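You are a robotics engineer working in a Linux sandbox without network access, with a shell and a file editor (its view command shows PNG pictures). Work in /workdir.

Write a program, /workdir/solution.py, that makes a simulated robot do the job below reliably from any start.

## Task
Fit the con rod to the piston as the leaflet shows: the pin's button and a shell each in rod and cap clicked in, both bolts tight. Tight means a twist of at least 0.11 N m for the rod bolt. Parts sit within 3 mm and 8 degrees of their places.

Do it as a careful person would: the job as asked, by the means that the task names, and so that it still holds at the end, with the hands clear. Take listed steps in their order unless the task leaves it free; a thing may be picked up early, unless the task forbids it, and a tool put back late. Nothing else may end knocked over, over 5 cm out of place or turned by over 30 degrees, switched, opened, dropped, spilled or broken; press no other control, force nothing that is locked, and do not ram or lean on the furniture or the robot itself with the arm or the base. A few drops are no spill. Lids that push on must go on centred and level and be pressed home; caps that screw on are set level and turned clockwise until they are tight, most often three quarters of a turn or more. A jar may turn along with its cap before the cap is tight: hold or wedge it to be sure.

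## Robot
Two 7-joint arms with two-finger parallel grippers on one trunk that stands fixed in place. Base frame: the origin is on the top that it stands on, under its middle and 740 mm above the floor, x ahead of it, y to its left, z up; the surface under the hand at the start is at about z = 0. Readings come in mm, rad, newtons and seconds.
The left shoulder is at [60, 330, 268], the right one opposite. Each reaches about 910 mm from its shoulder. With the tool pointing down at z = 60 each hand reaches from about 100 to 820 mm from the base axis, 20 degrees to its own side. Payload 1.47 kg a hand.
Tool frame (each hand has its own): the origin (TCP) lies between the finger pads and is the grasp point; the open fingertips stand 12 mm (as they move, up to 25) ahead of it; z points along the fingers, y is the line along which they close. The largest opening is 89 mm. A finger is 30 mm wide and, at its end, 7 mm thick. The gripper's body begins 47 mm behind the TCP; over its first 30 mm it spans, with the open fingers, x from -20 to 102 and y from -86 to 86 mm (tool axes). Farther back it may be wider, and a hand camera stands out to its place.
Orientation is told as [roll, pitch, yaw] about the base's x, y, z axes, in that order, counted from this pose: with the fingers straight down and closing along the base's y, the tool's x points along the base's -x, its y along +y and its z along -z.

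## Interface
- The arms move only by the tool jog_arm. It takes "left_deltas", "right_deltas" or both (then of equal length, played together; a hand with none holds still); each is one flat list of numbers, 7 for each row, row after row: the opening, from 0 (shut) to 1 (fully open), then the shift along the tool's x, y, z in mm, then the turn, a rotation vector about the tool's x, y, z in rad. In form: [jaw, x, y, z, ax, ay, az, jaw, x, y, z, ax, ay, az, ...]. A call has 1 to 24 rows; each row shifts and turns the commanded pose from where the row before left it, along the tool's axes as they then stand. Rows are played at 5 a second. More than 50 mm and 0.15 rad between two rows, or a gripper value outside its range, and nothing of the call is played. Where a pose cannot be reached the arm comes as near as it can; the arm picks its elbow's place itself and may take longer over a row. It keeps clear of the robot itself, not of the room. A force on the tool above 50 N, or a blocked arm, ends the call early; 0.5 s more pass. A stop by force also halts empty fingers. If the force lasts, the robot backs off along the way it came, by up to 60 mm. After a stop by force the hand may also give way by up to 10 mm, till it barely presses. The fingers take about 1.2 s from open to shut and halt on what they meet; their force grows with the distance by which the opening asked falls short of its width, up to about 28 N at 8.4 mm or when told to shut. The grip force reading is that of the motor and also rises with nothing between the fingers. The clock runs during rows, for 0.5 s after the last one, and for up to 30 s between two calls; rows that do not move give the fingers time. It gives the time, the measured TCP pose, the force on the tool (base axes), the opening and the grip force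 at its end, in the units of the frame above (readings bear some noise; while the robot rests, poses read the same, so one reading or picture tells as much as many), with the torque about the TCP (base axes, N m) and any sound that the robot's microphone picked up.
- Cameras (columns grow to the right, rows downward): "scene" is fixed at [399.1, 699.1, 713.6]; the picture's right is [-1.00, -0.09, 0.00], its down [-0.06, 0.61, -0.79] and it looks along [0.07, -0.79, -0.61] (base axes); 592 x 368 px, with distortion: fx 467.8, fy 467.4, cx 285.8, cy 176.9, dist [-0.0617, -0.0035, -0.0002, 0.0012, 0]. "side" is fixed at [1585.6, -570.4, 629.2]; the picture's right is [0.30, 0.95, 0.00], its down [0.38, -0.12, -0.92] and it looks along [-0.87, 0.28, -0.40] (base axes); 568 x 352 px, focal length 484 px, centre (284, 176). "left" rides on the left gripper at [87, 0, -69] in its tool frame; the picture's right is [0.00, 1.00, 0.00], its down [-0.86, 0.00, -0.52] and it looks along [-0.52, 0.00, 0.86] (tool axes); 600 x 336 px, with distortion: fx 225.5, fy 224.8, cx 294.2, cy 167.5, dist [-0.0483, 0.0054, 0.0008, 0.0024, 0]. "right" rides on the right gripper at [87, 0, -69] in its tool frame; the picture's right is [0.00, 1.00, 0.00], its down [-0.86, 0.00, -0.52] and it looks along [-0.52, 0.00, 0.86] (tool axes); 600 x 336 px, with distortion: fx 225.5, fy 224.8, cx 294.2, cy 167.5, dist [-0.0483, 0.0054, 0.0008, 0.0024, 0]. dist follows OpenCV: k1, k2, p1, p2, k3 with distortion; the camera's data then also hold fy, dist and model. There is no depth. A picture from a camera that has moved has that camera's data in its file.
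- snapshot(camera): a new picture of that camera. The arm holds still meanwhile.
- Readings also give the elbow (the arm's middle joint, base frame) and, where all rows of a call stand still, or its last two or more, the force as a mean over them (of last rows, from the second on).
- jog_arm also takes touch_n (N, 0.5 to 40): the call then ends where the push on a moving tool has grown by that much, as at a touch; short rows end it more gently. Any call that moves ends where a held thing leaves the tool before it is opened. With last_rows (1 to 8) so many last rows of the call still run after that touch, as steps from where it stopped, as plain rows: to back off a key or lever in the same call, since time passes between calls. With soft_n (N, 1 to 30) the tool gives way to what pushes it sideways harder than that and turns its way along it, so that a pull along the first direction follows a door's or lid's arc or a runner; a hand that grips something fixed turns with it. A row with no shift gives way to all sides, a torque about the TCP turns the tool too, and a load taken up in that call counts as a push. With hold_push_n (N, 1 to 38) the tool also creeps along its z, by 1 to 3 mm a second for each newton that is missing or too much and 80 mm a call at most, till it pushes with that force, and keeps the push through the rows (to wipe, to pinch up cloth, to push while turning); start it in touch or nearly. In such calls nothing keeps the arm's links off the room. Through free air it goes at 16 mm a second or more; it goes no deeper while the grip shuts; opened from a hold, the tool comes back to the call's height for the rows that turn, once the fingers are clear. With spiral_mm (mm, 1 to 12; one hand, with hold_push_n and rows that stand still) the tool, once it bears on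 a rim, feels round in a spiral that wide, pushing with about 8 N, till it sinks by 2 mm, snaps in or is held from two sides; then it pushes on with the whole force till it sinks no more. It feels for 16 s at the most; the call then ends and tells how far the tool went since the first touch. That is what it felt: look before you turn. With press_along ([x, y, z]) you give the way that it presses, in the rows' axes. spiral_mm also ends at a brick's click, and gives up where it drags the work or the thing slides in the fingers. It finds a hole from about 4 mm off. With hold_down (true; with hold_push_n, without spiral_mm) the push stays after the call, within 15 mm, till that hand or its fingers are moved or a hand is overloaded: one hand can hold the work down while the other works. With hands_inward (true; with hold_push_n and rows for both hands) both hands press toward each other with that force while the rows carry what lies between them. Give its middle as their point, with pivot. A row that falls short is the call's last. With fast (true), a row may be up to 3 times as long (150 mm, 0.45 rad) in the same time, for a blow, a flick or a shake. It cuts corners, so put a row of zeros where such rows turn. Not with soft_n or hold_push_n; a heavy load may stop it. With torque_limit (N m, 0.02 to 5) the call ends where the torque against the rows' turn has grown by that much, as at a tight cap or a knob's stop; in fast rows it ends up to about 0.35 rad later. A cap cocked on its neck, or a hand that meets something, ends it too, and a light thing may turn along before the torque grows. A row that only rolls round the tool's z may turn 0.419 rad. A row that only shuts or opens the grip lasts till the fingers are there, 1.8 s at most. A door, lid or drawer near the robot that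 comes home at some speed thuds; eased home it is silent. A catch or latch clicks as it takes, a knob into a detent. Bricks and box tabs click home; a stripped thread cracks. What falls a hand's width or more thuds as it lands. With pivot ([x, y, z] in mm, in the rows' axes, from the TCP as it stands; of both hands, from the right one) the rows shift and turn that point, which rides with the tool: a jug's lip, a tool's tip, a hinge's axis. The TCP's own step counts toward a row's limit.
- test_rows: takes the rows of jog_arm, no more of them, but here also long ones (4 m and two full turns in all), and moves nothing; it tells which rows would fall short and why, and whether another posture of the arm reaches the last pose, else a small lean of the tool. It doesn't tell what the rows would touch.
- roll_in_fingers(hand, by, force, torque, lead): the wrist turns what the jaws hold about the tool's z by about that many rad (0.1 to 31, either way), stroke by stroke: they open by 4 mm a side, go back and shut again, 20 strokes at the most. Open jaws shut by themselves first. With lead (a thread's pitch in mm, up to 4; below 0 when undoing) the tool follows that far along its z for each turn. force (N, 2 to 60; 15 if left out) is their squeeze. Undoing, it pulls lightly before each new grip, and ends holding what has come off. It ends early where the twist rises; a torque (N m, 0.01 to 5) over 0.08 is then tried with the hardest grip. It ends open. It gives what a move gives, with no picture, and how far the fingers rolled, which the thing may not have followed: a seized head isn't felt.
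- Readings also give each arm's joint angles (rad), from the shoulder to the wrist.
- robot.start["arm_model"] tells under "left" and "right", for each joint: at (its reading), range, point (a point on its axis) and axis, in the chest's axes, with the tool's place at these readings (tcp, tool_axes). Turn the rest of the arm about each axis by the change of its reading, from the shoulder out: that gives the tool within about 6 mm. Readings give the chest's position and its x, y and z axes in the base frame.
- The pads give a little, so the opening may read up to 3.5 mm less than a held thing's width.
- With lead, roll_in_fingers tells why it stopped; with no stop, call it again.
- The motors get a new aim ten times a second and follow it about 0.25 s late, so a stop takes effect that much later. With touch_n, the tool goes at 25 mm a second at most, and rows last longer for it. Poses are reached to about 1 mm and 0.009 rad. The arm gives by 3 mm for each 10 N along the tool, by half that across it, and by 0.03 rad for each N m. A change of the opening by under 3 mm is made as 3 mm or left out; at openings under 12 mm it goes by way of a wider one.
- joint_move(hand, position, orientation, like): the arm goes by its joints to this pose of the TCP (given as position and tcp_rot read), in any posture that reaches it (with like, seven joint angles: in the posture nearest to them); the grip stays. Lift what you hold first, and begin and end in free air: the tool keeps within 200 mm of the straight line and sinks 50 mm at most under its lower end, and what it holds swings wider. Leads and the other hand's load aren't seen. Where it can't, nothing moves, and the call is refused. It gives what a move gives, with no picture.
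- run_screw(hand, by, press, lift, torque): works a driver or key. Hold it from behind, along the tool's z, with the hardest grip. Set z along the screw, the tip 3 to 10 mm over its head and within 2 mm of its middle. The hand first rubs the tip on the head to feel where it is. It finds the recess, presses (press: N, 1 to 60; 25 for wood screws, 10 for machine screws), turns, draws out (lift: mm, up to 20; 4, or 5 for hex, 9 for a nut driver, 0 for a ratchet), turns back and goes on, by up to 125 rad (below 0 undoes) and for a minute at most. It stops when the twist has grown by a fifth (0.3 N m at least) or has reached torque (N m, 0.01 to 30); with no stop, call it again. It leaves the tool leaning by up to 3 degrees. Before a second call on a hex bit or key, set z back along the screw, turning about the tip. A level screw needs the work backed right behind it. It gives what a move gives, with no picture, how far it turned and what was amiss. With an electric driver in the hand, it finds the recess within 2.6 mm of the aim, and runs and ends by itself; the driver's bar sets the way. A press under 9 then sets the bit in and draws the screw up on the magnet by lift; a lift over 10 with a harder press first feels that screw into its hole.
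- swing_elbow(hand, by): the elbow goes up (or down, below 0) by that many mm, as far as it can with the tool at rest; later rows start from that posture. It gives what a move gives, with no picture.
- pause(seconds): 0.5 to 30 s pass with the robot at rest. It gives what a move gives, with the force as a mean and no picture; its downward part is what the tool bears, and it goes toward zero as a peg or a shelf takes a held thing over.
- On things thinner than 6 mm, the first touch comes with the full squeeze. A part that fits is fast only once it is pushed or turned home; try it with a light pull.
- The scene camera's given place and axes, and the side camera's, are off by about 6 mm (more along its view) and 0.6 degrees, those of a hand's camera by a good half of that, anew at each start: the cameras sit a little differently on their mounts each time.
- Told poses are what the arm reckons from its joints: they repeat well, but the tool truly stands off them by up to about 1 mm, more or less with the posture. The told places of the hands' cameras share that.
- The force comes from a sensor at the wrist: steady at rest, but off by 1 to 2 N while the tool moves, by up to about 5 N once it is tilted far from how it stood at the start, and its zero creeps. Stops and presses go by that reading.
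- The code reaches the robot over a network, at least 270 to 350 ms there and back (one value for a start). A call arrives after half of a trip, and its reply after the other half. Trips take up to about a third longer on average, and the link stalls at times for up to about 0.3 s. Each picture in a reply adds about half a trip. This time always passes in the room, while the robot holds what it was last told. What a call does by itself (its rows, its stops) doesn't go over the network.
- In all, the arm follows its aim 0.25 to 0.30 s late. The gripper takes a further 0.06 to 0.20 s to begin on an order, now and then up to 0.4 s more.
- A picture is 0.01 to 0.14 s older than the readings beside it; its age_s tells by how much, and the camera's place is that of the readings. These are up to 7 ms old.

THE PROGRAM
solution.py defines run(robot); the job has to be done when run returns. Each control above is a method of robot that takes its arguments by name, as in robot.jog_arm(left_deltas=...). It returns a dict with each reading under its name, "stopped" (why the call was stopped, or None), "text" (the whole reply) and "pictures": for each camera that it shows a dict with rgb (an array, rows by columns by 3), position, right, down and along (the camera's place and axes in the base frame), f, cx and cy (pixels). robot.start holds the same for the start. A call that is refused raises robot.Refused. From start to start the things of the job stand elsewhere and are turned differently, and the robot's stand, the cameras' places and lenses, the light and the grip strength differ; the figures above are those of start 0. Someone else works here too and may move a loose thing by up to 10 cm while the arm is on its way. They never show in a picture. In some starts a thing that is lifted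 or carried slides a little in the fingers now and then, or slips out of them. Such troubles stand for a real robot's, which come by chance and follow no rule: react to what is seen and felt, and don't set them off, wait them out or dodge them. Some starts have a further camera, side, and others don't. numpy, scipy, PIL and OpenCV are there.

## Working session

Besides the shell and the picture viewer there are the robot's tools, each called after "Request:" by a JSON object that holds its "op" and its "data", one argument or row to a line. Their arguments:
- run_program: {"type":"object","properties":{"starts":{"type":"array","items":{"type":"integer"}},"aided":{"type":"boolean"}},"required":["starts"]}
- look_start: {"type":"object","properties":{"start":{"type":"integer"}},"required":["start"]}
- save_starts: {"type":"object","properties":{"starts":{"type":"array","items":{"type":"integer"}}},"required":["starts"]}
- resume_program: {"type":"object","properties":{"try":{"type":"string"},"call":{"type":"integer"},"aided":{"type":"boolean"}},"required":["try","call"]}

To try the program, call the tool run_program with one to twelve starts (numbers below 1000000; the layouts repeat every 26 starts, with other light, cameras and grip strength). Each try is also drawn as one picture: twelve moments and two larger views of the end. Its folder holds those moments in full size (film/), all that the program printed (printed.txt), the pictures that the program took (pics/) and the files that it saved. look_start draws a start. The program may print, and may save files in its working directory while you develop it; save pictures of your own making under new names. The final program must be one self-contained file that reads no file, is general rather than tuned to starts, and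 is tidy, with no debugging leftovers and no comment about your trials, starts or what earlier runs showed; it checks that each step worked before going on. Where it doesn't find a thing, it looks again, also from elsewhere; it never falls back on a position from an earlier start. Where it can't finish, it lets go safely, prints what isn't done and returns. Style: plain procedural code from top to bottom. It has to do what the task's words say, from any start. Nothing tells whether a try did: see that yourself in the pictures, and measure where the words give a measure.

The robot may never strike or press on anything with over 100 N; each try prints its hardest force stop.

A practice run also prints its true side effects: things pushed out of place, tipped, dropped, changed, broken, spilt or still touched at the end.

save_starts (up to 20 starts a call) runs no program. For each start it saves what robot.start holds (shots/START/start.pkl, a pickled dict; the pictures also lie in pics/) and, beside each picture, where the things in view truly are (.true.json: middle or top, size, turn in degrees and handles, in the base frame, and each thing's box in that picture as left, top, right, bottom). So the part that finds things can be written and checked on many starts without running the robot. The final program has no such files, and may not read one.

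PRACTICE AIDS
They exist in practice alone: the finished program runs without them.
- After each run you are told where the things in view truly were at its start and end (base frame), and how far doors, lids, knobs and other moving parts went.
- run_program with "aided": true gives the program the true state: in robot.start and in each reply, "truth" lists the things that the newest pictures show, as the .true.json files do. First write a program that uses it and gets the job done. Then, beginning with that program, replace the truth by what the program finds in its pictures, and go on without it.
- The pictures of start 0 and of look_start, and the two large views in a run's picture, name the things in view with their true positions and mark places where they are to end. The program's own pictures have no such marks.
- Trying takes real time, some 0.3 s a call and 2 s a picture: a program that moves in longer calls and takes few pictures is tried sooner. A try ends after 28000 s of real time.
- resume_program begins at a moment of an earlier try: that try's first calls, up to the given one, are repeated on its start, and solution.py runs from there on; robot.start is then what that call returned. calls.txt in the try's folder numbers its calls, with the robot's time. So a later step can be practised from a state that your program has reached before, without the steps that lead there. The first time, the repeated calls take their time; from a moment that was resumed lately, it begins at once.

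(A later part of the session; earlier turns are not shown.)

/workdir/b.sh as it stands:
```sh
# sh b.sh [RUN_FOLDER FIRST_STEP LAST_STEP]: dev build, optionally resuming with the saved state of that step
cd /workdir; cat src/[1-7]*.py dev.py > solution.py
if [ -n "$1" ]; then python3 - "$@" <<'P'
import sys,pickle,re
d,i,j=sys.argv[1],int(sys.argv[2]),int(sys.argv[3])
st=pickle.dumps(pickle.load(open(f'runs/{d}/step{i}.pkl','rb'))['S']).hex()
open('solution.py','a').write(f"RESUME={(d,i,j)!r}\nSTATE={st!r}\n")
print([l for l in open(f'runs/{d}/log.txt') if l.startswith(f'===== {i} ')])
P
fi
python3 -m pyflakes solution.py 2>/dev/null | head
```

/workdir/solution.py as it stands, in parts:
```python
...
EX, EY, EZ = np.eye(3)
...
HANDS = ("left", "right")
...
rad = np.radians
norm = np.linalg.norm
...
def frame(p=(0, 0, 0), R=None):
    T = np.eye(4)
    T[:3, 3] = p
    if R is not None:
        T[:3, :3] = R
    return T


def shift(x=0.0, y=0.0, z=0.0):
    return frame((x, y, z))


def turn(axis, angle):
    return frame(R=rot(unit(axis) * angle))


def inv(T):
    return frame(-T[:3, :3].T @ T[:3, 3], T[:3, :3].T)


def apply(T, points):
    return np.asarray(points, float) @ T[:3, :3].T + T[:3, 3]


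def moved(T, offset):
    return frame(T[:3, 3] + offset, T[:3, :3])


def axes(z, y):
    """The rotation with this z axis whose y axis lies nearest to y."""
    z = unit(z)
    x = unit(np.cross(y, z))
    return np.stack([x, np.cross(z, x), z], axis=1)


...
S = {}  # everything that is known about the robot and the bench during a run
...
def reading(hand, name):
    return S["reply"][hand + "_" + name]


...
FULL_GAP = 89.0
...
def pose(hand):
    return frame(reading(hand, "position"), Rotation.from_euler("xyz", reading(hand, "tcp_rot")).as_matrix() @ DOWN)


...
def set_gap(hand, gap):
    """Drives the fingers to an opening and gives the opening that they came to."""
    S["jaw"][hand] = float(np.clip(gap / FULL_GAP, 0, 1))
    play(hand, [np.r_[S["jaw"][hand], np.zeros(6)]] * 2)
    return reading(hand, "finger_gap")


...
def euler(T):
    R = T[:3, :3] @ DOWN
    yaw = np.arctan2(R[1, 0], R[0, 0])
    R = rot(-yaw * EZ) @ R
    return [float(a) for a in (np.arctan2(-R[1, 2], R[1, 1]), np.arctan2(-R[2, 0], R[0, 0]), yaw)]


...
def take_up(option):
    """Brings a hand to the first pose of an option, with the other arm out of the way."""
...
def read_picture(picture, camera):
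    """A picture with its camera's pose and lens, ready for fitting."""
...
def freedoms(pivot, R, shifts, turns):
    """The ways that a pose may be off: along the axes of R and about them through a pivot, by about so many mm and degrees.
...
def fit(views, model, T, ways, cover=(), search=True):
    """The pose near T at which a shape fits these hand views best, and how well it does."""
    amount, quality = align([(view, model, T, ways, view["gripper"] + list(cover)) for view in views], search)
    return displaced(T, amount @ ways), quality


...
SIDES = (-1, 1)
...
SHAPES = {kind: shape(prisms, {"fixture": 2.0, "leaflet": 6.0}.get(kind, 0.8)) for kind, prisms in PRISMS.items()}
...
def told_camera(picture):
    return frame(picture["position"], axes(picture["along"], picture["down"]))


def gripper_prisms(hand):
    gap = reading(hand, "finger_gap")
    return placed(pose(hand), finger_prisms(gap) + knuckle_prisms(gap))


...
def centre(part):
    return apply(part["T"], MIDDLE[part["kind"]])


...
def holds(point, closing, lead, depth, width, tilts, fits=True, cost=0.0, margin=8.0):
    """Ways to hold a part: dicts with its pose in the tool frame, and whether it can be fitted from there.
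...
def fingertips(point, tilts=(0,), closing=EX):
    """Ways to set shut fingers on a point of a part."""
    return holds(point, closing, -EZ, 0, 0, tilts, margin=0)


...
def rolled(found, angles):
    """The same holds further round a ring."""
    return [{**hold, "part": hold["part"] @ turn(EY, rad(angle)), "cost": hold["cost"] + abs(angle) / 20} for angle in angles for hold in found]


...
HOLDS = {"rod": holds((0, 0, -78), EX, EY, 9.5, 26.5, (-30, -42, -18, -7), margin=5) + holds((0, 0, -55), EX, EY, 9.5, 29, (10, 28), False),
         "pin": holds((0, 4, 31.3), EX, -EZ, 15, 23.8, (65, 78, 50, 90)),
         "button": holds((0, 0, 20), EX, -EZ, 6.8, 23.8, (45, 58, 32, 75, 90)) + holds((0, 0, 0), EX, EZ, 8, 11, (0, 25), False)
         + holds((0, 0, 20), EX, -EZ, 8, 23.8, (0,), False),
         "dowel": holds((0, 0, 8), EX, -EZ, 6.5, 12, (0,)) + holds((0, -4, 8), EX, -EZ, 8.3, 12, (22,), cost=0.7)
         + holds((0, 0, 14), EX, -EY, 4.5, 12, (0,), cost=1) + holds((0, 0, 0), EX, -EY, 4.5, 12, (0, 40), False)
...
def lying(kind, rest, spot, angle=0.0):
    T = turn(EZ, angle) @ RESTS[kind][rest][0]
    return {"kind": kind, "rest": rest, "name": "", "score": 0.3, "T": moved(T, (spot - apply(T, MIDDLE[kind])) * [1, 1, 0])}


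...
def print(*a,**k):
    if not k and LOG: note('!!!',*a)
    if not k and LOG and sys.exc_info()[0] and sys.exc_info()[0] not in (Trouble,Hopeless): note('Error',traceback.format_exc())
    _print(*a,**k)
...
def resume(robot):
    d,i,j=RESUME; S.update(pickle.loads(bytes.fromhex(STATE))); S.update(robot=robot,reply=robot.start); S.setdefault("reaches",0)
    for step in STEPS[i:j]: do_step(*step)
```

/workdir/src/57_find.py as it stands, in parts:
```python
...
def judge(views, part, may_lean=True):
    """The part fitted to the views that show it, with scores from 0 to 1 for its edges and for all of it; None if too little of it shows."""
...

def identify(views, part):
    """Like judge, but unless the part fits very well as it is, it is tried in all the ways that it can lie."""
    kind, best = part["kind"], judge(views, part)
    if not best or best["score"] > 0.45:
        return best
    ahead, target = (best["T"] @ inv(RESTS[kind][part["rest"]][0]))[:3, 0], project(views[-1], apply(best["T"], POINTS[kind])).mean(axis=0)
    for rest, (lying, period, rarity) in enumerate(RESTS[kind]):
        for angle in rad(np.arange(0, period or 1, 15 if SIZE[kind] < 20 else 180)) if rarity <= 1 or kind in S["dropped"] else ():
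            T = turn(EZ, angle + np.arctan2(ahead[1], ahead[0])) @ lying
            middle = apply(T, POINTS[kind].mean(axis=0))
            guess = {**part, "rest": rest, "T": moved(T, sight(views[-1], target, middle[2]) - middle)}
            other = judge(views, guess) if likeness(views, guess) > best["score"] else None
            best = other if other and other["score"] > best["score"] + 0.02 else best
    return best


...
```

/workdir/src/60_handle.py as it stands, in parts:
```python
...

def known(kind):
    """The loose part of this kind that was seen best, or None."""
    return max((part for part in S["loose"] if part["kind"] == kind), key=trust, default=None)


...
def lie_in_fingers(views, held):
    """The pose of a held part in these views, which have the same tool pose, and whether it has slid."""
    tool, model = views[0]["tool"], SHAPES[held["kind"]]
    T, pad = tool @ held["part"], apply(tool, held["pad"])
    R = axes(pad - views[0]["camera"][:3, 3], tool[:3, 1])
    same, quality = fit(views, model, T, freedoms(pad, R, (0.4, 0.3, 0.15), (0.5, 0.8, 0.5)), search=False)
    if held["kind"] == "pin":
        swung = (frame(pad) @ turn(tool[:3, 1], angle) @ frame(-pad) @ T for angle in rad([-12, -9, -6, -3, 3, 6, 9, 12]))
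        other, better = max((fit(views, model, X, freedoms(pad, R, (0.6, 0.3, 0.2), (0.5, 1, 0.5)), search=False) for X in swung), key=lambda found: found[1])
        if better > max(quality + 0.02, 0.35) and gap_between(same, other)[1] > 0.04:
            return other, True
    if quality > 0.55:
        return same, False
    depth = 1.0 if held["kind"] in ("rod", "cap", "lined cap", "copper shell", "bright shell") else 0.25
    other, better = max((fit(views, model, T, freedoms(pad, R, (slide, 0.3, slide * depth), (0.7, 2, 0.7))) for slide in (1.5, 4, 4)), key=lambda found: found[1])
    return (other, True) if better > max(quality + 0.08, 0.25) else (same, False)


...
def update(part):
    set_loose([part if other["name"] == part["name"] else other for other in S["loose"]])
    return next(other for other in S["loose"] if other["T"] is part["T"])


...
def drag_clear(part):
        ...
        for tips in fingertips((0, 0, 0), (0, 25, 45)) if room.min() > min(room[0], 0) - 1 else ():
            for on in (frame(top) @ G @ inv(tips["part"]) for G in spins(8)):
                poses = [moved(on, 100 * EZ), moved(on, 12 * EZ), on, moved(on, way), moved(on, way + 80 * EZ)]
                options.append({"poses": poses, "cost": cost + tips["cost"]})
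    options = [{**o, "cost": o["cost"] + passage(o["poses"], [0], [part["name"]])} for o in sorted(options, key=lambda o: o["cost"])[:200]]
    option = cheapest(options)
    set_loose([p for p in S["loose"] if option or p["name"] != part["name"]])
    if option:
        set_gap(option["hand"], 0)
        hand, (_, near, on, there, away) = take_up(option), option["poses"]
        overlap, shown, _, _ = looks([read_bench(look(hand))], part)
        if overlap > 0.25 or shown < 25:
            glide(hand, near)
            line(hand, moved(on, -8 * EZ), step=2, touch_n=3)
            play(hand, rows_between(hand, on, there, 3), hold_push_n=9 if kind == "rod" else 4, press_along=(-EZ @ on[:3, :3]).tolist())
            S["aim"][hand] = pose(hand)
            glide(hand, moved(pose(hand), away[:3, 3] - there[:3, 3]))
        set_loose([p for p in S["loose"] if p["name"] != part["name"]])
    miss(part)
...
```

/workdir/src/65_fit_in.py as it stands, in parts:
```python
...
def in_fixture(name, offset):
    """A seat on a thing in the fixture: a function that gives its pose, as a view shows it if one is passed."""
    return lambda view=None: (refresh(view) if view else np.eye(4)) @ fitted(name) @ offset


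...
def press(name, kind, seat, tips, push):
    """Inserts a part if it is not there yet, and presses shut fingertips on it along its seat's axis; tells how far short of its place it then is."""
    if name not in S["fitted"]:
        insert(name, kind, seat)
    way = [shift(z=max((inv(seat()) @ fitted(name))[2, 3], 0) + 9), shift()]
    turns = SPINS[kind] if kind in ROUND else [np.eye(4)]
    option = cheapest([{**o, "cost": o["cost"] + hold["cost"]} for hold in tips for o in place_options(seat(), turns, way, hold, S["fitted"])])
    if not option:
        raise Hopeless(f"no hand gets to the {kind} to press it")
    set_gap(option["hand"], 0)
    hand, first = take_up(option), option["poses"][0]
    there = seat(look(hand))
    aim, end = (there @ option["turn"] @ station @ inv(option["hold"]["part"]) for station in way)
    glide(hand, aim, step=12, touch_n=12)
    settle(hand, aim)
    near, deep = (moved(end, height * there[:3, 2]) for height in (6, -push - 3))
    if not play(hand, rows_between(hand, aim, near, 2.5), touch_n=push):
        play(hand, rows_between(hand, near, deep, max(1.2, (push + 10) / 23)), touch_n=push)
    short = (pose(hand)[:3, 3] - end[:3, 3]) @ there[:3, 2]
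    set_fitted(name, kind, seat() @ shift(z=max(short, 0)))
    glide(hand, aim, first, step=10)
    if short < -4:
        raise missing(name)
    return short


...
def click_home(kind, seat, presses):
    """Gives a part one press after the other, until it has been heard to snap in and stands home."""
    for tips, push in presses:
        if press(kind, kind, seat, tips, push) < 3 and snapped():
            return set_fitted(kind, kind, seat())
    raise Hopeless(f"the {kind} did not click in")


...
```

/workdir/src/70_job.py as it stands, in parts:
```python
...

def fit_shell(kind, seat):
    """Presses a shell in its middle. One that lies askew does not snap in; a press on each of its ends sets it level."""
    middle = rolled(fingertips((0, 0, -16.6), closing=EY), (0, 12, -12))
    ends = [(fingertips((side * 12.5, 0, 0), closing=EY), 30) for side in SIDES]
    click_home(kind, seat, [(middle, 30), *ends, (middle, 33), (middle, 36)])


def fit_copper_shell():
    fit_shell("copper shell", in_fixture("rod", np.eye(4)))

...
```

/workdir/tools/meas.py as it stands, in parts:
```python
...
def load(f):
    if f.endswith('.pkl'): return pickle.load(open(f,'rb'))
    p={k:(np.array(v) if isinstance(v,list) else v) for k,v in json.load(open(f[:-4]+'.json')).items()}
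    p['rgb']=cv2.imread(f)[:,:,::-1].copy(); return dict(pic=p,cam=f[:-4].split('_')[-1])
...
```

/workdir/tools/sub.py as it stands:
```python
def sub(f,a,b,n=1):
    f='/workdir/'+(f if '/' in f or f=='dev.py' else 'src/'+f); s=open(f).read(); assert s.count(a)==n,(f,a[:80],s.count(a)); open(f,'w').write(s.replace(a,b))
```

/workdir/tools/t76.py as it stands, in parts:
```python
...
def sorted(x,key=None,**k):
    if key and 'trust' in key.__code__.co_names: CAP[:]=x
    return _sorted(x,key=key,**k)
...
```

```bash
cd /workdir && sed -n 1,105p src/40_fit.py | cut -c1-200 | head -5; sed -n 150,260p src/40_fit.py; sed -n 20,88p src/45_shapes.py
```

```text
# ----------------------------------------------------------------------------------------------
# Shapes, and fitting their edges to pictures. A shape is a set of prisms with points on their edges.
# ----------------------------------------------------------------------------------------------


def silhouette(view, prisms):
    """The pixels that the prisms cover."""
    mask = np.zeros(view["rgb"].shape[:2], np.uint8)
    for p in prisms:
        ends = [np.c_[xy, np.full(len(xy), z)] for xy, z in ((p["a"], p["low"]), (p["b"], p["low"]), (p["b"], p["high"]), (p["a"], p["high"]))]
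        points = apply(p["T"], np.stack(ends, axis=1))
        ahead = apply(inv(view["camera"]), points)[..., 2] > 5
        walls = np.round(project(view, points) * 16).astype(np.int32)
        for wall in walls[ahead.all(axis=1)]:
            cv2.fillConvexPoly(mask, wall, 1, shift=4)
        for end in (0, 3):
            if ahead[:, end].all():
                cv2.fillPoly(mask, np.split(walls[:, end].copy(), np.cumsum([len(loop) for loop in p["loops"]])[:-1]), 1, shift=4)
    return mask


def seen_edges(view, model, T, cover=()):
    """The points on the shape's edges that the view shows, about one in 2 x 2 pixels: places, pixels and normals."""
    eye = apply(inv(T), view["camera"][:3, 3])
    edges = model["edges"]
    facing = np.sum((eye - edges[:, :1]) * edges[:, 2:], axis=2) > 0
    edges = edges[np.where(model["sharp"], facing.any(axis=1), facing[:, 0] != facing[:, 1])]
    pixels = project(view, apply(T, edges[:, 0]))
    inside = framed(view, pixels, 4)
    edges, pixels = edges[inside], pixels[inside]
    lifted = edges[:, 0] + 0.15 * unit(edges[:, 2] + edges[:, 3])
    free = ~hidden(model["prisms"] + placed(inv(T), cover), lifted, eye)
    edges, pixels = edges[free], pixels[free]
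    first = np.unique((pixels // 2) @ [1, 1000], return_index=True)[1]
    edges, pixels = edges[first], pixels[first]
    points = apply(T, edges[:, 0])
    way = unit(project(view, points + 0.1 * edges[:, 1] @ T[:3, :3].T) - pixels)
    return points, pixels, way[:, ::-1] * [1, -1]


def edge_offsets(view, pixels, normals, reach):
    """How far along each normal the picture's nearest edge lies, and how clear it is (0 to 1)."""
    steps = np.arange(-reach - 1.5, reach + 1.51, 0.5)
    line = pixels[:, None] + steps[:, None] * normals[:, None]
    aside = normals[:, None, ::-1] * [1, -1]
    profile = sum(sample(view["light"], line + s * aside) for s in (-1, 0, 1)) / 3
    profile = profile * 116 / (profile.mean(axis=(1, 2), keepdims=True) + 0.004) ** 0.545
    slope = norm(profile[:, 4:] + profile[:, 3:-1] - profile[:, 1:-3] - profile[:, :-4], axis=2) / 3
    before, middle, after, steps = slope[:, :-2], slope[:, 1:-1], slope[:, 2:], steps[3:-3]
    clear = np.where((middle >= before) & (middle > after), middle ** 2 / (middle ** 2 + 100), 0)
    best = np.arange(len(pixels)), np.argmax(np.sqrt(middle) * clear * np.exp(-(steps / reach) ** 2), axis=1)
    fine = 0.25 * (before[best] - after[best]) / np.minimum(before[best] - 2 * middle[best] + after[best], -1e-6)
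    return steps[best[1]] + fine.clip(-0.3, 0.3), clear[best]


def freedoms(pivot, R, shifts, turns):
    """The ways that a pose may be off: along the axes of R and about them through a pivot, by about so many mm and degrees.

    Each is a row with the shift at the base's origin and the turn."""
    ways = np.zeros((6, 6))
    ways[:3, :3], ways[3:, 3:] = R.T * np.array(shifts)[:, None], R.T * rad(turns)[:, None]
    ways[3:, :3] = np.cross(pivot, ways[3:, 3:])
    return ways[np.r_[shifts, turns] > 0]


def displaced(T, move):
    pivot = T[:3, 3]
    half = rot(move[3:] / 2)
    return frame(pivot + half @ (move[:3] + np.cross(move[3:], pivot)), half @ half @ T[:3, :3])


def align(sights, search):
    """Finds by how much of each way the shapes have to move to lie on the pictures' edges.

    A sight is a view, a shape, its pose, its ways, and prisms that stand in front of it.
    Gives the amounts, and the share of the shapes' edges that were found."""
    count = len(sights[0][3])
    amount = np.zeros(count)
    for spread, reach in ([(1.0, 0), (0.3, 0)] if search else []) + [(0, 2.5), (0, 2.0), (0, 1.5), (0, None)]:
        seen = []
        for view, model, T, ways, cover in sights:
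            points, pixels, normals = seen_edges(view, model, displaced(T, amount @ ways), cover)
            if len(points):
                speed = ways[:, :3] + np.cross(ways[:, 3:], points[:, None])
                seen.append((view, pixels, normals, (project(view, points[:, None] + 0.01 * speed) - pixels[:, None]) * 100))
        if sum(len(s[1]) for s in seen) < 8:
            return amount, 0.0
        if spread:
            tries = RANDOM.normal(size=(int(1500 * spread), count)) * spread
            tries[0] = 0
            worth = []
            for view, pixels, normals, motion in seen:
                some = slice(None, None, len(pixels) // 200 + 1)
                x, y = normals[some].T
                slants = sample(view["slants"], pixels[some] + np.tensordot(tries, motion[some], (1, 1)))
                worth.append(np.sum(slants * np.c_[x * x - 0.4 * y * y, 2.8 * x * y, y * y - 0.4 * x * x].astype(np.float32), axis=2))
            amount = amount + tries[np.argmax(np.hstack(worth).mean(axis=1) - 0.006 * np.sum((amount + tries) ** 2, axis=1))]
            continue
        offset, clear = np.hstack([edge_offsets(view, pixels, normals, reach or 1.5) for view, pixels, normals, _ in seen])
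        if reach is None:
            return amount, float(np.mean(clear * np.exp(-(offset / 0.9) ** 2)))
        J = np.concatenate([np.sum(motion * normals[:, None], axis=2) for _, _, normals, motion in seen])
        trust = clear * np.concatenate([np.full(len(s[1]), min(1.0, 150 / len(s[1]))) for s in seen])
        step = np.zeros(count)
        for _ in range(4):
            weight = trust / (1 + ((offset - J @ step) / (0.3 * reach)) ** 2)
            step = np.linalg.solve(J.T @ (J * weight[:, None]) + np.eye(count), J.T @ (weight * offset) - amount)
        amount = amount + step


def fit(views, model, T, ways, cover=(), search=True):
    """The pose near T at which a shape fits these hand views best, and how well it does."""
    amount, quality = align([(view, model, T, ways, view["gripper"] + list(cover)) for view in views], search)
    return displaced(T, amount @ ways), quality
    return [part for s in SIDES for part in (cuboid((-14.6, 14.6), (s * y, s * (y + 2)), (z - 38.1, z - 0.8)),
                                             cuboid((-16.1, 16.1), (s * (y + 2), s * (y + 6.9)), (z - 38.3, z)),
                                             cuboid((-7.9, 7.9), (s * (y + 6.9), s * (y + 14)), (z - 58, z - 11.2)))]


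def knuckle_prisms(gap):
    y, z = gap / 2 + 11, tip(gap) - 48
    return [prism(ALONG_X, -16, 16, [(s * (y - 12), z + 4), (s * (y - 5), z + 10), (s * (y + 7), z + 10), (s * (y + 50), z - 25),
                                     (s * 50, -75), (0, -75), (0, -45)]) for s in SIDES]


def fixture_prisms():
    found = [cuboid((-95.2, 95.2), (-56.3, 56.3), (0, 9.7)), tube(9.7, 21.6, 50, 42.5)]
    for s in SIDES:
        found += [tube(9.7, 11.8, 7.9, 0, (s * 82, t * 43)) for t in SIDES]
        found += [cuboid((s * 56.8, s * 70.7), (-15.8, 15.8), (9.7, 170.6)), cuboid((s * 29.6, s * 56.8), (-15.8, 15.8), (163.1, 170.6)),
                  cuboid((s * 46.9, s * 72), (-16, 16), (170.6, 184.6))]
        found += [cuboid((s * 34, s * 42.8), (t * 12.6, t * 16), (170.6, 184.6)) for t in SIDES]
    return found


def piston_prisms():
    bosses = [prism(ALONG_Y, s * 13, s * 33.3, circle(18, (0, BORE_HEIGHT)), circle(12.6, (0, BORE_HEIGHT))) for s in SIDES]
    skirts = [prism(np.eye(4), 34, 78, np.r_[arc(42, a - 50, a + 50, step=10), arc(38, a + 50, a - 50, step=10)]) for a in (0, 180)]
    return [tube(12, 34, 42), *bosses, *skirts, prism(ALONG_Y, -41, -33.3, circle(12, (0, BORE_HEIGHT)))]


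def rod_prisms():
    found = [half_ring(32.5, 25.4, 12, -1), prism(ALONG_Y, -11, 11, circle(17.5, (0, -140)), circle(12.6, (0, -140))),
             prism(ALONG_Y, -3, 3, [(-11.2, -30), (11.2, -30), (6.1, -125), (-6.1, -125)])]
    for s in SIDES:
        found += [tube(-22, -6, 8.3, 4, (s * BOLT_SPAN, 0)), tube(-6, 0, 8.3, 6.6, (s * BOLT_SPAN, 0)),
                  prism(ALONG_Y, -7, 7, [(s * 15.5, -28), (s * 11.2, -28), (s * 6.1, -128), (s * 10.4, -128)])]
    return found


def cap_prisms():
    return [half_ring(32.5, 25.4, 12, 1)] + [tube(low, high, 8.3, bore, (s * BOLT_SPAN, 0))
                                             for s in SIDES for low, high, bore in ((0, 10, 6.7), (10, CAP_HEIGHT, 4.3))]


def leaflet_prisms():
    board = prism(ALONG_X, -210, 210, [(-96, 0), (-94, 0), (58, 264), (56, 265)])
    return [board, cuboid((-210, 210), (-96, 96), (0, 2)), prism(ALONG_X, -110, 110, [(-94, 0), (96, 0), (58, 264)])]


SHELL = [half_ring(25.1, 22.5, 11, -1)]
PRISMS = {"fixture": fixture_prisms(), "piston": piston_prisms(), "rod": rod_prisms(), "cap": cap_prisms(),
          "lined cap": cap_prisms() + placed(UPSIDE_DOWN, SHELL), "copper shell": SHELL, "bright shell": SHELL,
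          "pin": [tube(-31.3, 31.3, 11.9, 6.3)], "button": [tube(0, 12, 5.5), tube(12, 20, 11.9)], "dowel": [tube(-8, 8, 6, 4)],
          "bolt": [tube(-47.7, 0, 3.8), tube(0, 2, 8.2), tube(2, 13.8, 7.6)], "leaflet": leaflet_prisms()}
SHAPES = {kind: shape(prisms, {"fixture": 2.0, "leaflet": 6.0}.get(kind, 0.8)) for kind, prisms in PRISMS.items()}

# How each part can lie on the bench: its pose, the turn about the vertical after which it looks the same (0 if round),
# and how much less likely that is than the way it is laid out; above 1, it leans on something.
SHELL_RESTS = [(shift(z=25.1), 180, 0), (shift(z=11) @ ON_SIDE, 360, 1), (UPSIDE_DOWN, 180, 1)]
CAP_RESTS = [(shift(z=CAP_HEIGHT) @ UPSIDE_DOWN, 180, 0), (shift(z=12) @ ON_SIDE, 360, 1), (np.eye(4), 180, 1)]
RESTS = {"rod": [(shift(z=12) @ ON_SIDE @ shift(z=79), 360, 0)],
         "pin": [(shift(z=26) @ ON_SIDE, 180, 0), (shift(z=12) @ ON_SIDE, 180, 0), (shift(z=31.5), 0, 1),
                 *[(shift(z=31.3 * np.cos(tilt) + 11.9 * np.sin(tilt)) @ turn(EX, tilt), 360, 1.2) for tilt in rad([80, 70, 55])]],
         "button": [(np.eye(4), 0, 0), (shift(z=20) @ UPSIDE_DOWN, 0, 0.3), (shift(z=9.5) @ turn(EX, rad(57)) @ shift(z=-10), 360, 0.3),
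                    (shift(z=12) @ ON_SIDE @ shift(z=-12), 360, 1)],
         "dowel": [(shift(z=8), 0, 0), (shift(z=6) @ ON_SIDE, 180, 1)],
         "copper shell": SHELL_RESTS, "bright shell": SHELL_RESTS, "cap": CAP_RESTS, "lined cap": CAP_RESTS,
         "bolt": [(shift(z=6.4) @ turn(EX, rad(85)) @ shift(z=17), 360, 0)]}
MIDDLE = {kind: (SHAPES[kind]["edges"][:, 0].min(axis=0) + SHAPES[kind]["edges"][:, 0].max(axis=0)) / 2 for kind in RESTS}
# How red each part looks and how bright beside the mat, as logarithms.
TINTS = {"rod": (0, -0.3), "cap": (0, -0.4), "lined cap": (0, -0.25), "pin": (0, 0.15), "button": (0, 0.4), "dowel": (-0.12, -0.45),
         "copper shell": (0.38, -0.3), "bright shell": (0, 0.05), "bolt": (-0.1, -0.8)}
```

```bash
cd /workdir && cat > /tmp/e.py <<'E'
exec(open('tools/sub.py').read())
sub('60_handle.py','''    if held["kind"] == "pin":
        swung = (frame(pad) @ turn(tool[:3, 1], angle) @ frame(-pad) @ T for angle in rad([-12, -9, -6, -3, 3, 6, 9, 12]))
        other, better = max((fit(views, model, X, freedoms(pad, R, (0.6, 0.3, 0.2), (0.5, 1, 0.5)), search=False) for X in swung), key=lambda found: found[1])
''','''    if held["kind"] in SWINGS:
        angles, play = SWINGS[held["kind"]]
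        pivot = pad if held["kind"] == "pin" else T[:3, 3]
        swung = (frame(pivot) @ turn(tool[:3, 1], side * angle) @ frame(-pivot) @ T for angle in rad(angles) for side in SIDES)
        other, better = max((fit(views, model, X, freedoms(pad, R, play, (0.5, 1, 0.5)), search=False) for X in swung), key=lambda found: found[1])
''')
sub('60_handle.py','''

def known(kind):''','''# The pin may swing between the pads, and a shell may have lain rolled: by about these angles, and with this much shift.
SWINGS = {"pin": ((3, 6, 9, 12), (0.6, 0.3, 0.2)), **dict.fromkeys(("copper shell", "bright shell"), ((4, 8, 11, 14, 18, 22), (1, 0.3, 1)))}


def known(kind):''')
E
python3 /tmp/e.py; sh b.sh; cat > t96.py <<'E'
import pickle,sys,json,glob,re
exec(open('solution.py').read().split('# ---------------- development')[0])
np.set_printoptions(precision=1,suppress=True,linewidth=170)
NAMES={'copper shell':'copper bearing shell','bright shell':'bright bearing shell'}
def tilt(T): return np.degrees(np.arccos(min(abs(T[2,2]),1)))
for run_,ref,ns in (('059_start317','060_start317',(438,440,456)),('059_start318','060_start318',(577,579,588))):
  d=pickle.load(open(f'runs/{ref}/step8.pkl','rb')); S.update(d['S']); S['reply']=d['reply']
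  for n in ns:
    p=json.load(open(f'runs/{run_}/pics/{n}_right.json')); p['rgb']=cv2.imread(f'runs/{run_}/pics/{n}_right.png')[:,:,::-1]
    tool=told_camera(p)@inv(S['told mount']['right'])
    v=read_picture(p,tool@S['mount']['right']); S['reply'].update(right_position=tool[:3,3],right_tcp_rot=euler(tool),right_finger_gap=21); v['gripper']=gripper_prisms('right'); v['tool']=tool
    T,slid=lie_in_fingers([v],{**HOLDS['bright shell'][0],'kind':'bright shell'}); print(run_,n,slid,'%.1f'%tilt(inv(tool)@T))
bad=tot=0
for run_ in sorted(glob.glob('runs/0[456]*')):
    try: L=open(run_+'/log.txt').read().split('\n')
    except Exception: continue
    if not 45<int(run_[5:8]): continue
    for i,l in enumerate(L):
        m=re.match(r'  # examine (\w+ shell).*tilt (\d+)/(\d+)',l)
        if not m: continue
        n=int([x for x in L[:i] if 'snapshot' in x][-1].split()[0])
        try: d=pickle.load(open(run_+'/views/%03d.pkl'%n,'rb'))
        except Exception: continue
        S.update(d['S']); S['reply']=d['reply']
        v=d['view']; v={**v,**{k:x for k,x in read_picture({'rgb':cv2.imdecode(v['rgb'],1),'f':1,'cx':0,'cy':0},v['camera']).items() if k in('rgb','light','slants')}}
        T,slid=lie_in_fingers([v],S['held'][v['hand']]); true=int(m.group(2)); true=min(true,180-true); tot+=1
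        if abs(tilt(T)-true)>2.5 or abs(int(m.group(3))-true)>2.5 or true>5: print(run_[5:],n,m.group(1),'true',true,'old',m.group(3),'new %.1f'%tilt(T),slid)
print(tot)
E
time python3 t96.py
```

```text
059_start317 438 True 11.4
059_start317 440 True 11.4
059_start317 456 True 11.3
059_start318 577 True 12.4
059_start318 579 True 12.4
059_start318 588 True 13.7
046_start161 268 copper shell true 11 old 10 new 10.3 False
046_start167 1193 bright shell true 11 old 11 new 10.8 False
046_start174 322 copper shell true 11 old 12 new 11.6 False
046_start174 357 bright shell true 11 old 10 new 9.8 False
046_start174 378 bright shell true 11 old 12 new 11.6 False
046_start177 408 bright shell true 11 old 11 new 11.4 False
046_start180 286 copper shell true 11 old 11 new 10.4 False
048_start182 285 copper shell true 1 old 1 new 5.3 True
048_start193 381 bright shell true 11 old 11 new 11.2 True
048_start197 348 bright shell true 2 old 2 new 6.7 True
048_start203 373 copper shell true 3 old 4 new 9.9 True
048_start205 403 bright shell true 0 old 0 new 3.2 True
049_start220 279 bright shell true 11 old 11 new 11.3 False
049_start226 258 copper shell true 11 old 11 new 10.6 False
049_start226 293 bright shell true 11 old 10 new 10.0 False
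049_start226 314 bright shell true 11 old 11 new 11.4 False
051_start261 240 copper shell true 11 old 4 new 4.0 False
051_start261 247 copper shell true 12 old 1 new 1.0 False
051_start261 263 copper shell true 11 old 11 new 10.7 False
051_start264 287 copper shell true 5 old 4 new 13.9 True
051_start271 398 bright shell true 11 old 3 new 4.2 True
051_start271 409 bright shell true 7 old 6 new 7.4 True
051_start275 378 bright shell true 10 old 10 new 10.4 False
051_start278 271 copper shell true 11 old 11 new 10.7 False
051_start278 305 bright shell true 12 old 11 new 10.9 False
051_start278 328 bright shell true 11 old 11 new 10.6 False
051_start279 328 copper shell true 2 old 2 new 5.0 True
055_start297 548 bright shell true 11 old 11 new 11.1 True
055_start309 368 copper shell true 11 old 11 new 10.9 False
055_start310 282 copper shell true 4 old 0 new 0.2 False
055_start310 298 copper shell true 11 old 11 new 11.3 False
056_start307 152 copper shell true 5 old 5 new 11.1 True
060_start318 283 copper shell true 0 old 0 new 7.2 True
282
real	0m45.363s
user	0m54.051s
sys	0m0.164s
```

```bash
cd /workdir && cat > t97.py <<'E'
import pickle,sys,json,glob,re
exec(open('solution.py').read().split('# ---------------- development')[0])
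np.set_printoptions(precision=2,suppress=True,linewidth=170)
def tilt(T): return np.degrees(np.arccos(min(abs(T[2,2]),1)))
def load(run_,n):
    d=pickle.load(open(run_+'/views/%03d.pkl'%n,'rb')); S.update(d['S']); S['reply']=d['reply']
    v=d['view']; return {**v,**{k:x for k,x in read_picture({'rgb':cv2.imdecode(v['rgb'],1),'f':1,'cx':0,'cy':0},v['camera']).items() if k in('rgb','light','slants')}}
R=[]
for run_ in sorted(glob.glob('runs/0[456]*')):
    try: L=open(run_+'/log.txt').read().split('\n')
    except Exception: continue
    if not 45<int(run_[5:8]): continue
    for i,l in enumerate(L):
        m=re.match(r'  # take (\w+ shell)',l)
        if not m: continue
        ids=[j for j in range(i) if L[j].startswith('  # identify')][-1]
        mm=re.match(r'  # identify \w+ shell 0 .*tilt (\d+)/(\d+)',L[ids])
        if not mm: continue
        ns=[int(x.split()[0]) for x in L[:ids] if 'snapshot' in x][-2:]
        nh=[int(x.split()[0]) for x in L[ids:i] if 'snapshot' in x][0]
        try: vs=[load(run_,n) for n in ns]
        except Exception: continue
        p=min((p for p in S['loose'] if p['kind']==m.group(1)),key=lambda p:norm(centre(p)-vs[1]['tool'][:3,3]))
        lv=lying(p['kind'],0,centre(p),np.arctan2(p['T'][1,0],p['T'][0,0]))['T']
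        qs=[]
        for a in (0,11.3,-11.3):
            T=moved(lv@turn(EY,rad(a)),-0.3*EZ*(a!=0))
            qs.append(max(fit(vs,SHAPES[p['kind']],T,freedoms(centre(p),np.eye(3),(2,2,.7),(0,0,5)))[1] for _ in range(1)))
        v=load(run_,nh); held=S['held'][v['hand']]; tool=v['tool']; pad=apply(tool,held['pad']); Rr=axes(pad-v['camera'][:3,3],tool[:3,1])
        T0=tool@held['part']; T0=frame(T0[:3,3],axes(EZ,T0[:3,1]))
        qh=[max(fit([v],SHAPES[p['kind']],T0@turn(EY,rad(a)),freedoms(pad,Rr,(1,.3,1),(.5,1,.5)),search=s)[1] for s in (False,True)) for a in (0,11.3,-11.3)]
        true=int(mm.group(1)); R.append((true,max(qs[1:])-qs[0],max(qh[1:])-qh[0]))
        if true>3 or R[-1][1]>-0.02 or R[-1][2]>0: print(run_[5:],ns,m.group(1),'true',true,'old',mm.group(2),np.array(qs),np.array(qh))
R=np.array(R); print(len(R),np.percentile(R[R[:,0]<3][:,1:],(50,90,100),axis=0))
E
time python3 t97.py
```

```text
046_start161 [261, 263] copper shell true 11 old 10 [0.56 0.78 0.53] [0.43 0.61 0.31]
046_start167 [1186, 1188] bright shell true 11 old 11 [0.57 0.72 0.45] [0.54 0.76 0.34]
046_start174 [315, 317] copper shell true 11 old 12 [0.61 0.79 0.45] [0.38 0.32 0.59]
046_start174 [350, 352] bright shell true 11 old 10 [0.53 0.49 0.63] [0.6  0.72 0.56]
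046_start174 [371, 373] bright shell true 11 old 11 [0.36 0.37 0.53] [0.38 0.62 0.27]
046_start177 [401, 403] bright shell true 11 old 12 [0.38 0.32 0.78] [0.35 0.44 0.71]
046_start180 [277, 279] copper shell true 11 old 10 [0.54 0.74 0.52] [0.34 0.32 0.59]
048_start193 [372, 374] bright shell true 11 old 6 [0.38 0.47 0.39] [0.26 0.46 0.24]
049_start220 [272, 274] bright shell true 11 old 11 [0.46 0.44 0.7 ] [0.37 0.67 0.3 ]
049_start226 [251, 253] copper shell true 11 old 11 [0.64 0.88 0.45] [0.37 0.31 0.6 ]
049_start226 [286, 288] bright shell true 11 old 10 [0.48 0.42 0.59] [0.57 0.71 0.52]
049_start226 [307, 309] bright shell true 11 old 11 [0.39 0.37 0.58] [0.34 0.23 0.61]
051_start261 [233, 235] copper shell true 11 old 4 [0.7  0.78 0.69] [0.7  0.61 0.84]
051_start261 [256, 258] copper shell true 11 old 10 [0.61 0.44 0.83] [0.28 0.55 0.25]
051_start271 [389, 391] bright shell true 11 old 0 [0.38 0.6  0.35] [0.33 0.34 0.63]
051_start278 [241, 243] copper shell true 0 old 0 [0.58 0.56 0.55] [0.69 0.52 0.52]
051_start278 [264, 266] copper shell true 11 old 10 [0.59 0.83 0.4 ] [0.37 0.28 0.54]
051_start278 [298, 300] bright shell true 11 old 11 [0.39 0.38 0.51] [0.51 0.63 0.48]
051_start278 [321, 323] bright shell true 11 old 9 [0.38 0.33 0.52] [0.3  0.21 0.47]
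055_start297 [539, 541] bright shell true 11 old 8 [0.44 0.47 0.55] [0.37 0.32 0.52]
055_start309 [361, 363] copper shell true 11 old 11 [0.55 0.44 0.83] [0.42 0.69 0.36]
055_start310 [266, 268] copper shell true 0 old 0 [0.83 0.7  0.76] [0.34 0.4  0.42]
055_start310 [291, 293] copper shell true 11 old 11 [0.61 0.82 0.44] [0.28 0.24 0.56]
136 [[-0.2  -0.2 ]
 [-0.11 -0.13]
 [-0.02  0.07]]
real	0m37.430s
user	1m12.838s
sys	0m0.257s
```

```bash
cd /workdir && cat > /tmp/e.py <<'E'
exec(open('tools/sub.py').read())
sub('60_handle.py','''    if held["kind"] in SWINGS:
        angles, play = SWINGS[held["kind"]]
        pivot = pad if held["kind"] == "pin" else T[:3, 3]
        swung = (frame(pivot) @ turn(tool[:3, 1], side * angle) @ frame(-pivot) @ T for angle in rad(angles) for side in SIDES)
        other, better = max((fit(views, model, X, freedoms(pad, R, play, (0.5, 1, 0.5)), search=False) for X in swung), key=lambda found: found[1])
''','''    if held["kind"] == "pin":
        swung = (frame(pad) @ turn(tool[:3, 1], angle) @ frame(-pad) @ T for angle in rad([-12, -9, -6, -3, 3, 6, 9, 12]))
        other, better = max((fit(views, model, X, freedoms(pad, R, (0.6, 0.3, 0.2), (0.5, 1, 0.5)), search=False) for X in swung), key=lambda found: found[1])
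''')
sub('60_handle.py','''# The pin may swing between the pads, and a shell may have lain rolled: by about these angles, and with this much shift.
SWINGS = {"pin": ((3, 6, 9, 12), (0.6, 0.3, 0.2)), **dict.fromkeys(("copper shell", "bright shell"), ((4, 8, 11, 14, 18, 22), (1, 0.3, 1)))}


def known(kind):''','''

def known(kind):''')
sub('57_find.py','''def identify(views, part):
    """Like judge, but unless the part fits very well as it is, it is tried in all the ways that it can lie."""
    kind, best = part["kind"], judge(views, part)
    if not best or best["score"] > 0.45:
        return best
''','''def rocked(views, part):
    """A shell on its back may lie level or rolled to either side: the one of these that fits best. Other parts stay as they are."""
    if not part or "shell" not in part["kind"] or part["rest"]:
        return part
    upright = frame(part["T"][:3, 3], axes(EZ, part["T"][:3, 1]))
    ways = [judge(views, {**part, "T": upright @ turn(EY, roll)}, may_lean=False) for roll in rad([0, 11.3, -11.3])]
    return max(filter(None, [part, *ways]), key=lambda way: way["edges"])


def identify(views, part):
    """Like judge, but unless the part fits very well as it is, it is tried in all the ways that it can lie."""
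    kind, best = part["kind"], rocked(views, judge(views, part))
    if not best or best["score"] > 0.45:
        return best
''')
sub('57_find.py','''            best = other if other and other["score"] > best["score"] + 0.02 else best
    return best''','''            best = rocked(views, other) if other and other["score"] > best["score"] + 0.02 else best
    return best''')
sub('70_job.py','''    """Presses a shell in its middle. One that lies askew does not snap in; a press on each of its ends sets it level."""
    middle = rolled(fingertips((0, 0, -16.6), closing=EY), (0, 12, -12))
    ends = [(fingertips((side * 12.5, 0, 0), closing=EY), 30) for side in SIDES]
    click_home(kind, seat, [(middle, 30), *ends, (middle, 33), (middle, 36)])
''','''    """Presses a shell in its middle. One that lies askew does not snap in; a press on both of its ends sets it level."""
    middle, ends = rolled(fingertips((0, 0, -16.6), closing=EY), (0, 12, -12)), holds((0, 0, 0), EX, -EZ, 0, 39.5, (0,), margin=0)
    click_home(kind, seat, [(middle, 30), (ends, 30), (middle, 33), (ends, 36), (middle, 36)])
''')
sub('65_fit_in.py','''    set_gap(option["hand"], 0)
    hand, first = take_up(option), option["poses"][0]
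    there''','''    set_gap(option["hand"], option["hold"]["width"])
    hand, first = take_up(option), option["poses"][0]
    there''')
sub('65_fit_in.py','''and presses shut fingertips on it along''','''and presses the fingertips on it along''')
E
python3 /tmp/e.py; diff src/60_handle.py src_bak_055/60_handle.py; cat > mk317.py <<'E'
# usage: mk317.py REF_RUN EXTRA_CODE : dev build that resumes step 8 with the state of another run of the same start
import sys,os
os.system(f'sh b.sh {sys.argv[1]} {sys.argv[2]} {sys.argv[3]}')
s=open('solution.py').read()
s=s.replace('''S.setdefault("reaches",0)\n''','''S.setdefault("reaches",0); S["aim"]={h:pose(h) for h in HANDS}; S["jaw"]={h:reading(h,"finger_gap")/FULL_GAP for h in HANDS}\n    '''+sys.argv[4]+'\n')
open('solution.py','w').write(s)
E
python3 mk317.py 060_start317 8 9 'set_fitted("bright shell","bright shell",in_cap()@shift(z=2.7)); S["to fit"].remove("bright shell"); set_loose([p for p in S["loose"] if p["kind"]!="bright shell"]); S["heard"]=[]'; tail -c 700 solution.py | head -c 10; grep -n "def resume" -A4 solution.py | cut -c1-250
```

```text
114c114
<     if still and (still["score"] * still["edges"] < 0.02 or norm(centre(still) - centre(part)) > 5):
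---
>     if still and (still["score"] < 0.12 or norm(centre(still) - centre(part)) > 5):
['===== 8 the shell in the cap call 286 337s\n']
3ba3afa5042518:def resume(robot):
2519-    d,i,j=RESUME; S.update(pickle.loads(bytes.fromhex(STATE))); S.update(robot=robot,reply=robot.start); S.setdefault("reaches",0); S["aim"]={h:pose(h) for h in HANDS}; S["jaw"]={h:reading(h,"finger_gap")/FULL_GAP for h in HANDS}
2520-    set_fitted("bright shell","bright shell",in_cap()@shift(z=2.7)); S["to fit"].remove("bright shell"); set_loose([p for p in S["loose"] if p["kind"]!="bright shell"]); S["heard"]=[]
2521-    for step in STEPS[i:j]: do_step(*step)
2522-RESUME=('060_start317', 8, 9)
```

Request:
{"op": "resume_program", "data": {
  "try": "059_start317",
  "call": 413,
  "aided": true
}}

```text
start 317: the program ran to its end; ended at 3419 s after 1340 calls; force stops 0; side effects: none; picture: runs/063_start317/film.png
truly, at the start (base frame, mm): con rod middle [642.0, -225.0, 12.0], turned 45.0 degrees; gudgeon pin middle [312.0, 0.0, 26.0], turned 135.0 degrees; rod cap middle [345.0, -321.0, 17.0], turned 172.0 degrees; ring dowel middle [370.0, -31.0, 8.0], turned 153.0 degrees; ring dowel middle [203.0, 47.0, 8.0], turned 76.0 degrees; pin button middle [272.0, -98.0, 10.0], turned 55.0 degrees; copper bearing shell middle [391.0, -408.0, 13.0], turned 142.0 degrees; bright bearing shell middle [514.0, -89.0, 13.0], turned 100.0 degrees; rod bolt middle [205.0, 130.0, 6.0], turned 89.0 degrees; rod bolt middle [201.0, -157.0, 6.0], turned -97.0 degrees; leaflet middle [398.0, -631.0, 133.0], turned 129.0 degrees; slipper piston middle [382.0, -184.0, 45.0], turned 135.0 degrees
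truly, at the end (base frame, mm): con rod middle [382.0, -184.0, 115.0], turned -45.0 degrees; gudgeon pin middle [381.0, -184.0, 53.0], turned 135.0 degrees; rod cap middle [289.0, -319.0, 17.0], turned 166.0 degrees; ring dowel middle [358.0, -160.0, 196.0], turned 137.0 degrees; ring dowel middle [406.0, -208.0, 196.0], turned 150.0 degrees; pin button middle [405.0, -162.0, 54.0], turned 135.0 degrees; copper bearing shell middle [382.0, -184.0, 181.0], turned 135.0 degrees; bright bearing shell middle [289.0, -319.0, 21.0], turned -14.0 degrees; rod bolt middle [205.0, 130.0, 6.0], turned 89.0 degrees; rod bolt middle [201.0, -157.0, 6.0], turned -97.0 degrees; parts carton middle [-375.0, -7.0, 35.0], turned 140.0 degrees; parts carton middle [-226.0, -170.0, 35.0], turned 132.0 degrees; leaflet middle [398.0, -631.0, 133.0], turned 129.0 degrees
the shell in the cap: the right hand did not arrive (stopped in row 3 (right hand): the held thing left the tool); trying again
the shell in the cap: the cap is not where it was; trying again
the shell in the cap: the bright shell is not in its seat; trying again
the shell in the cap: the bright shell lay where no hand could take it; trying again
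the shell in the cap: the bright shell lay where no hand could take it; trying again
the shell in the cap: the bright shell lay where no hand could take it; trying again
the shell in the cap: the bright shell is not where it was; trying again
the shell in the cap: the bright shell lay where no hand could take it; trying again
the shell in the cap: the bright shell lay where no hand could take it; trying again
the shell in the cap: the bright shell lay where no hand could take it; trying again
the shell in the cap: the bright shell lay where no hand could take it; trying again
the shell in the cap: the bright shell is not where it was; trying again
the shell in the cap: the bright shell lay where no hand could take it; trying again
the shell in the cap: the bright shell is not where it was; trying again
the shell in the cap: the bright shell lay where no hand could take it; trying again
the shell in the cap: the bright shell lay where no hand could take it; trying again
the shell in the cap: the bright shell lay where no hand could take it; trying again
the shell in the cap: the bright shell lay where no hand could take it; trying again
the shell in the cap: the bright shell lay where no hand could take it; trying again
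the shell in the cap: the bright shell is not where it was; trying again
HOPELESS it failed too often
```

```bash
cd /workdir && cut -c1-220 runs/063_start317/log.txt | head -90 | grep -v "joint"
```

```text
===== 8 the shell in the cap call 0 0s
1 jog_a r r: 2 [350.0 -320.0 93.3] f [0.4 -0.6 0.0] g 0.0  
3 snapshot right
4 jog_a r r: 5 touc: 12 [347.3 -321.3 53.0] f [0.3 -0.6 -0.5] g 0.0  
5 jog_a r r: 1 [347.4 -321.3 53.2] f [0.5 -0.6 -0.2] g 0.0  
6 jog_a r r: 3 touc: 30 [347.7 -320.5 47.9] f [0.4 -0.5 -0.1] g 0.0  
7 jog_a r r: 23 touc: 30 [347.2 -320.2 42.2] f [-0.7 -0.8 4.6] g 0.0 stopped in row 11 right hand: touch 
8 jog_a r r: 8 [345.9 -321.6 108.2] f [0.4 -0.5 -0.1] g 0.0  
  # press bright shell 0.7 6s
9 jog_a r r: 2 [346.1 -321.2 107.8] f [0.2 -0.5 -0.4] g 39.9  
12 snapshot right
13 jog_a r r: 5 touc: 12 [347.6 -320.6 67.3] f [0.2 -0.4 0.1] g 39.9  
14 jog_a r r: 1 [347.6 -320.7 67.5] f [0.4 -0.6 0.0] g 39.9  
15 jog_a r r: 1 [347.1 -321.1 67.5] f [0.7 -0.4 -0.2] g 39.9  
16 jog_a r r: 2 touc: 30 [347.2 -321.1 63.5] f [0.2 -0.7 0.0] g 39.9  
17 jog_a r r: 23 touc: 30 [347.4 -321.8 36.9] f [0.6 -1.1 9.4] g 39.9 stopped in row 23 right hand: touch 
18 jog_a r r: 10 [346.7 -321.2 54.0] f [-0.5 -0.6 2.1] g 40.2 stopped in row 3 right hand: the held thing left the tool; the commanded pose is now the measured one 
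!!! the shell in the cap: the right hand did not arrive stopped in row 3 right hand: the held thing left the tool; trying again
19 jog_a r r: 2 [347.4 -320.6 60.7] f [-3.8 0.0 20.7] g 0.0  
22 snapshot right
  # review [cap0 22 bol0 25 bol0 25] 
!!! the shell in the cap: the cap is not where it was; trying again
23 jog_a r r: 2 [348.0 -320.9 105.2] f [0.4 -0.3 -0.2] g 0.0  
25 snapshot right
26 jog_a r r: 5 touc: 12 [328.3 -317.5 49.9] f [0.4 -0.3 -0.2] g 0.0  
27 jog_a r r: 1 [328.3 -317.7 51.3] f [0.4 -0.5 -0.3] g 0.0  
28 jog_a r r: 1 [328.3 -318.6 50.1] f [0.5 -0.5 -0.1] g 0.0  
29 jog_a r r: 2 touc: 30 [328.3 -318.6 47.7] f [0.4 -0.2 0.2] g 0.0  
30 jog_a r r: 23 touc: 30 [328.9 -318.2 42.8] f [-0.9 -0.2 4.7] g 0.0 stopped in row 10 right hand: touch 
31 jog_a r r: 7 [328.6 -318.6 105.3] f [0.4 -0.3 -0.6] g 0.0  
  # press bright shell 1.3 7s
32 jog_a r r: 2 [328.8 -318.4 104.9] f [0.6 -0.4 -0.1] g 39.9  
35 snapshot right
36 jog_a r r: 5 touc: 12 [328.6 -316.9 67.6] f [0.6 -0.8 0.2] g 39.9  
37 jog_a r r: 1 [328.2 -318.4 69.1] f [0.1 -0.4 0.0] g 39.9  
38 jog_a r r: 1 [329.5 -317.4 67.9] f [0.7 -0.4 0.1] g 39.9  
39 jog_a r r: 2 touc: 30 [329.9 -317.6 63.9] f [0.7 0.1 -0.3] g 39.9  
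40 jog_a r r: 23 touc: 30 [329.0 -317.1 36.3] f [0.5 -0.5 9.8] g 41.6 stopped in row 23 right hand: touch 
41 jog_a r r: 10 [328.5 -318.6 121.0] f [0.2 -0.1 0.1] g 39.2  
42 jog_a r r: 1 [328.3 -317.3 123.0] f [0.5 -0.6 -0.2] g 39.2  
!!! the shell in the cap: the bright shell is not in its seat; trying again
53 jog_a r r: 2 [285.6 -290.2 195.9] f [0.3 -0.2 -0.2] g 88.9  
54 snapshot right
  # review [bol0 45 bol0 25 cap0 21] 
59 snapshot right
  # review [bol0 36 cap0 27 bol0 25] 
64 snapshot right
  # review [bol0 38 bol0 25 cap0 17] 
67 snapshot right
  # review [cap0 25 bol0 25 bol0 25] 
72 snapshot right
  # review [bol0 34 bol0 25 cap0 15] 
75 snapshot right
  # review [bol0 44 cap0 24 bol0 25] 
```

```bash
cd /workdir && cat > /tmp/e.py <<'E'
exec(open('tools/sub.py').read())
sub('70_job.py','''def fit_shell(kind, seat):
    """Presses a shell in its middle. One that lies askew does not snap in; a press on both of its ends sets it level."""
    middle, ends = rolled(fingertips((0, 0, -16.6), closing=EY), (0, 12, -12)), holds((0, 0, 0), EX, -EZ, 0, 39.5, (0,), margin=0)
    click_home(kind, seat, [(middle, 30), (ends, 30), (middle, 33), (ends, 36), (middle, 36)])


def fit_copper_shell():
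    fit_shell("copper shell", in_fixture("rod", np.eye(4)))
''','''def fit_shell(kind, seat, aside=0):
    """Presses a shell in its middle. One that lies askew does not snap in; a press on both of its ends sets it level.

    For that the fingers keep so far aside as they must to pass the dowels."""
    middle = rolled(fingertips((0, 0, -16.6), closing=EY), (0, 12, -12))
    ends = [hold for side in SIDES for hold in holds((0, side * aside, 0), EX, -EZ, 0, 45, (0,), margin=0)]
    click_home(kind, seat, [(middle, 30), (ends, 15), (middle, 33), (ends, 25), (middle, 36)])


def fit_copper_shell():
    fit_shell("copper shell", in_fixture("rod", np.eye(4)), 23)
''')
E
python3 /tmp/e.py; python3 mk317.py 060_start317 8 9 'set_fitted("bright shell","bright shell",in_cap()@shift(z=2.7)); S["to fit"].remove("bright shell"); set_loose([p for p in S["loose"] if p["kind"]!="bright shell"]); S["heard"]=[]; globals()["find"]=known'
```

```text
['===== 8 the shell in the cap call 286 337s\n']
```

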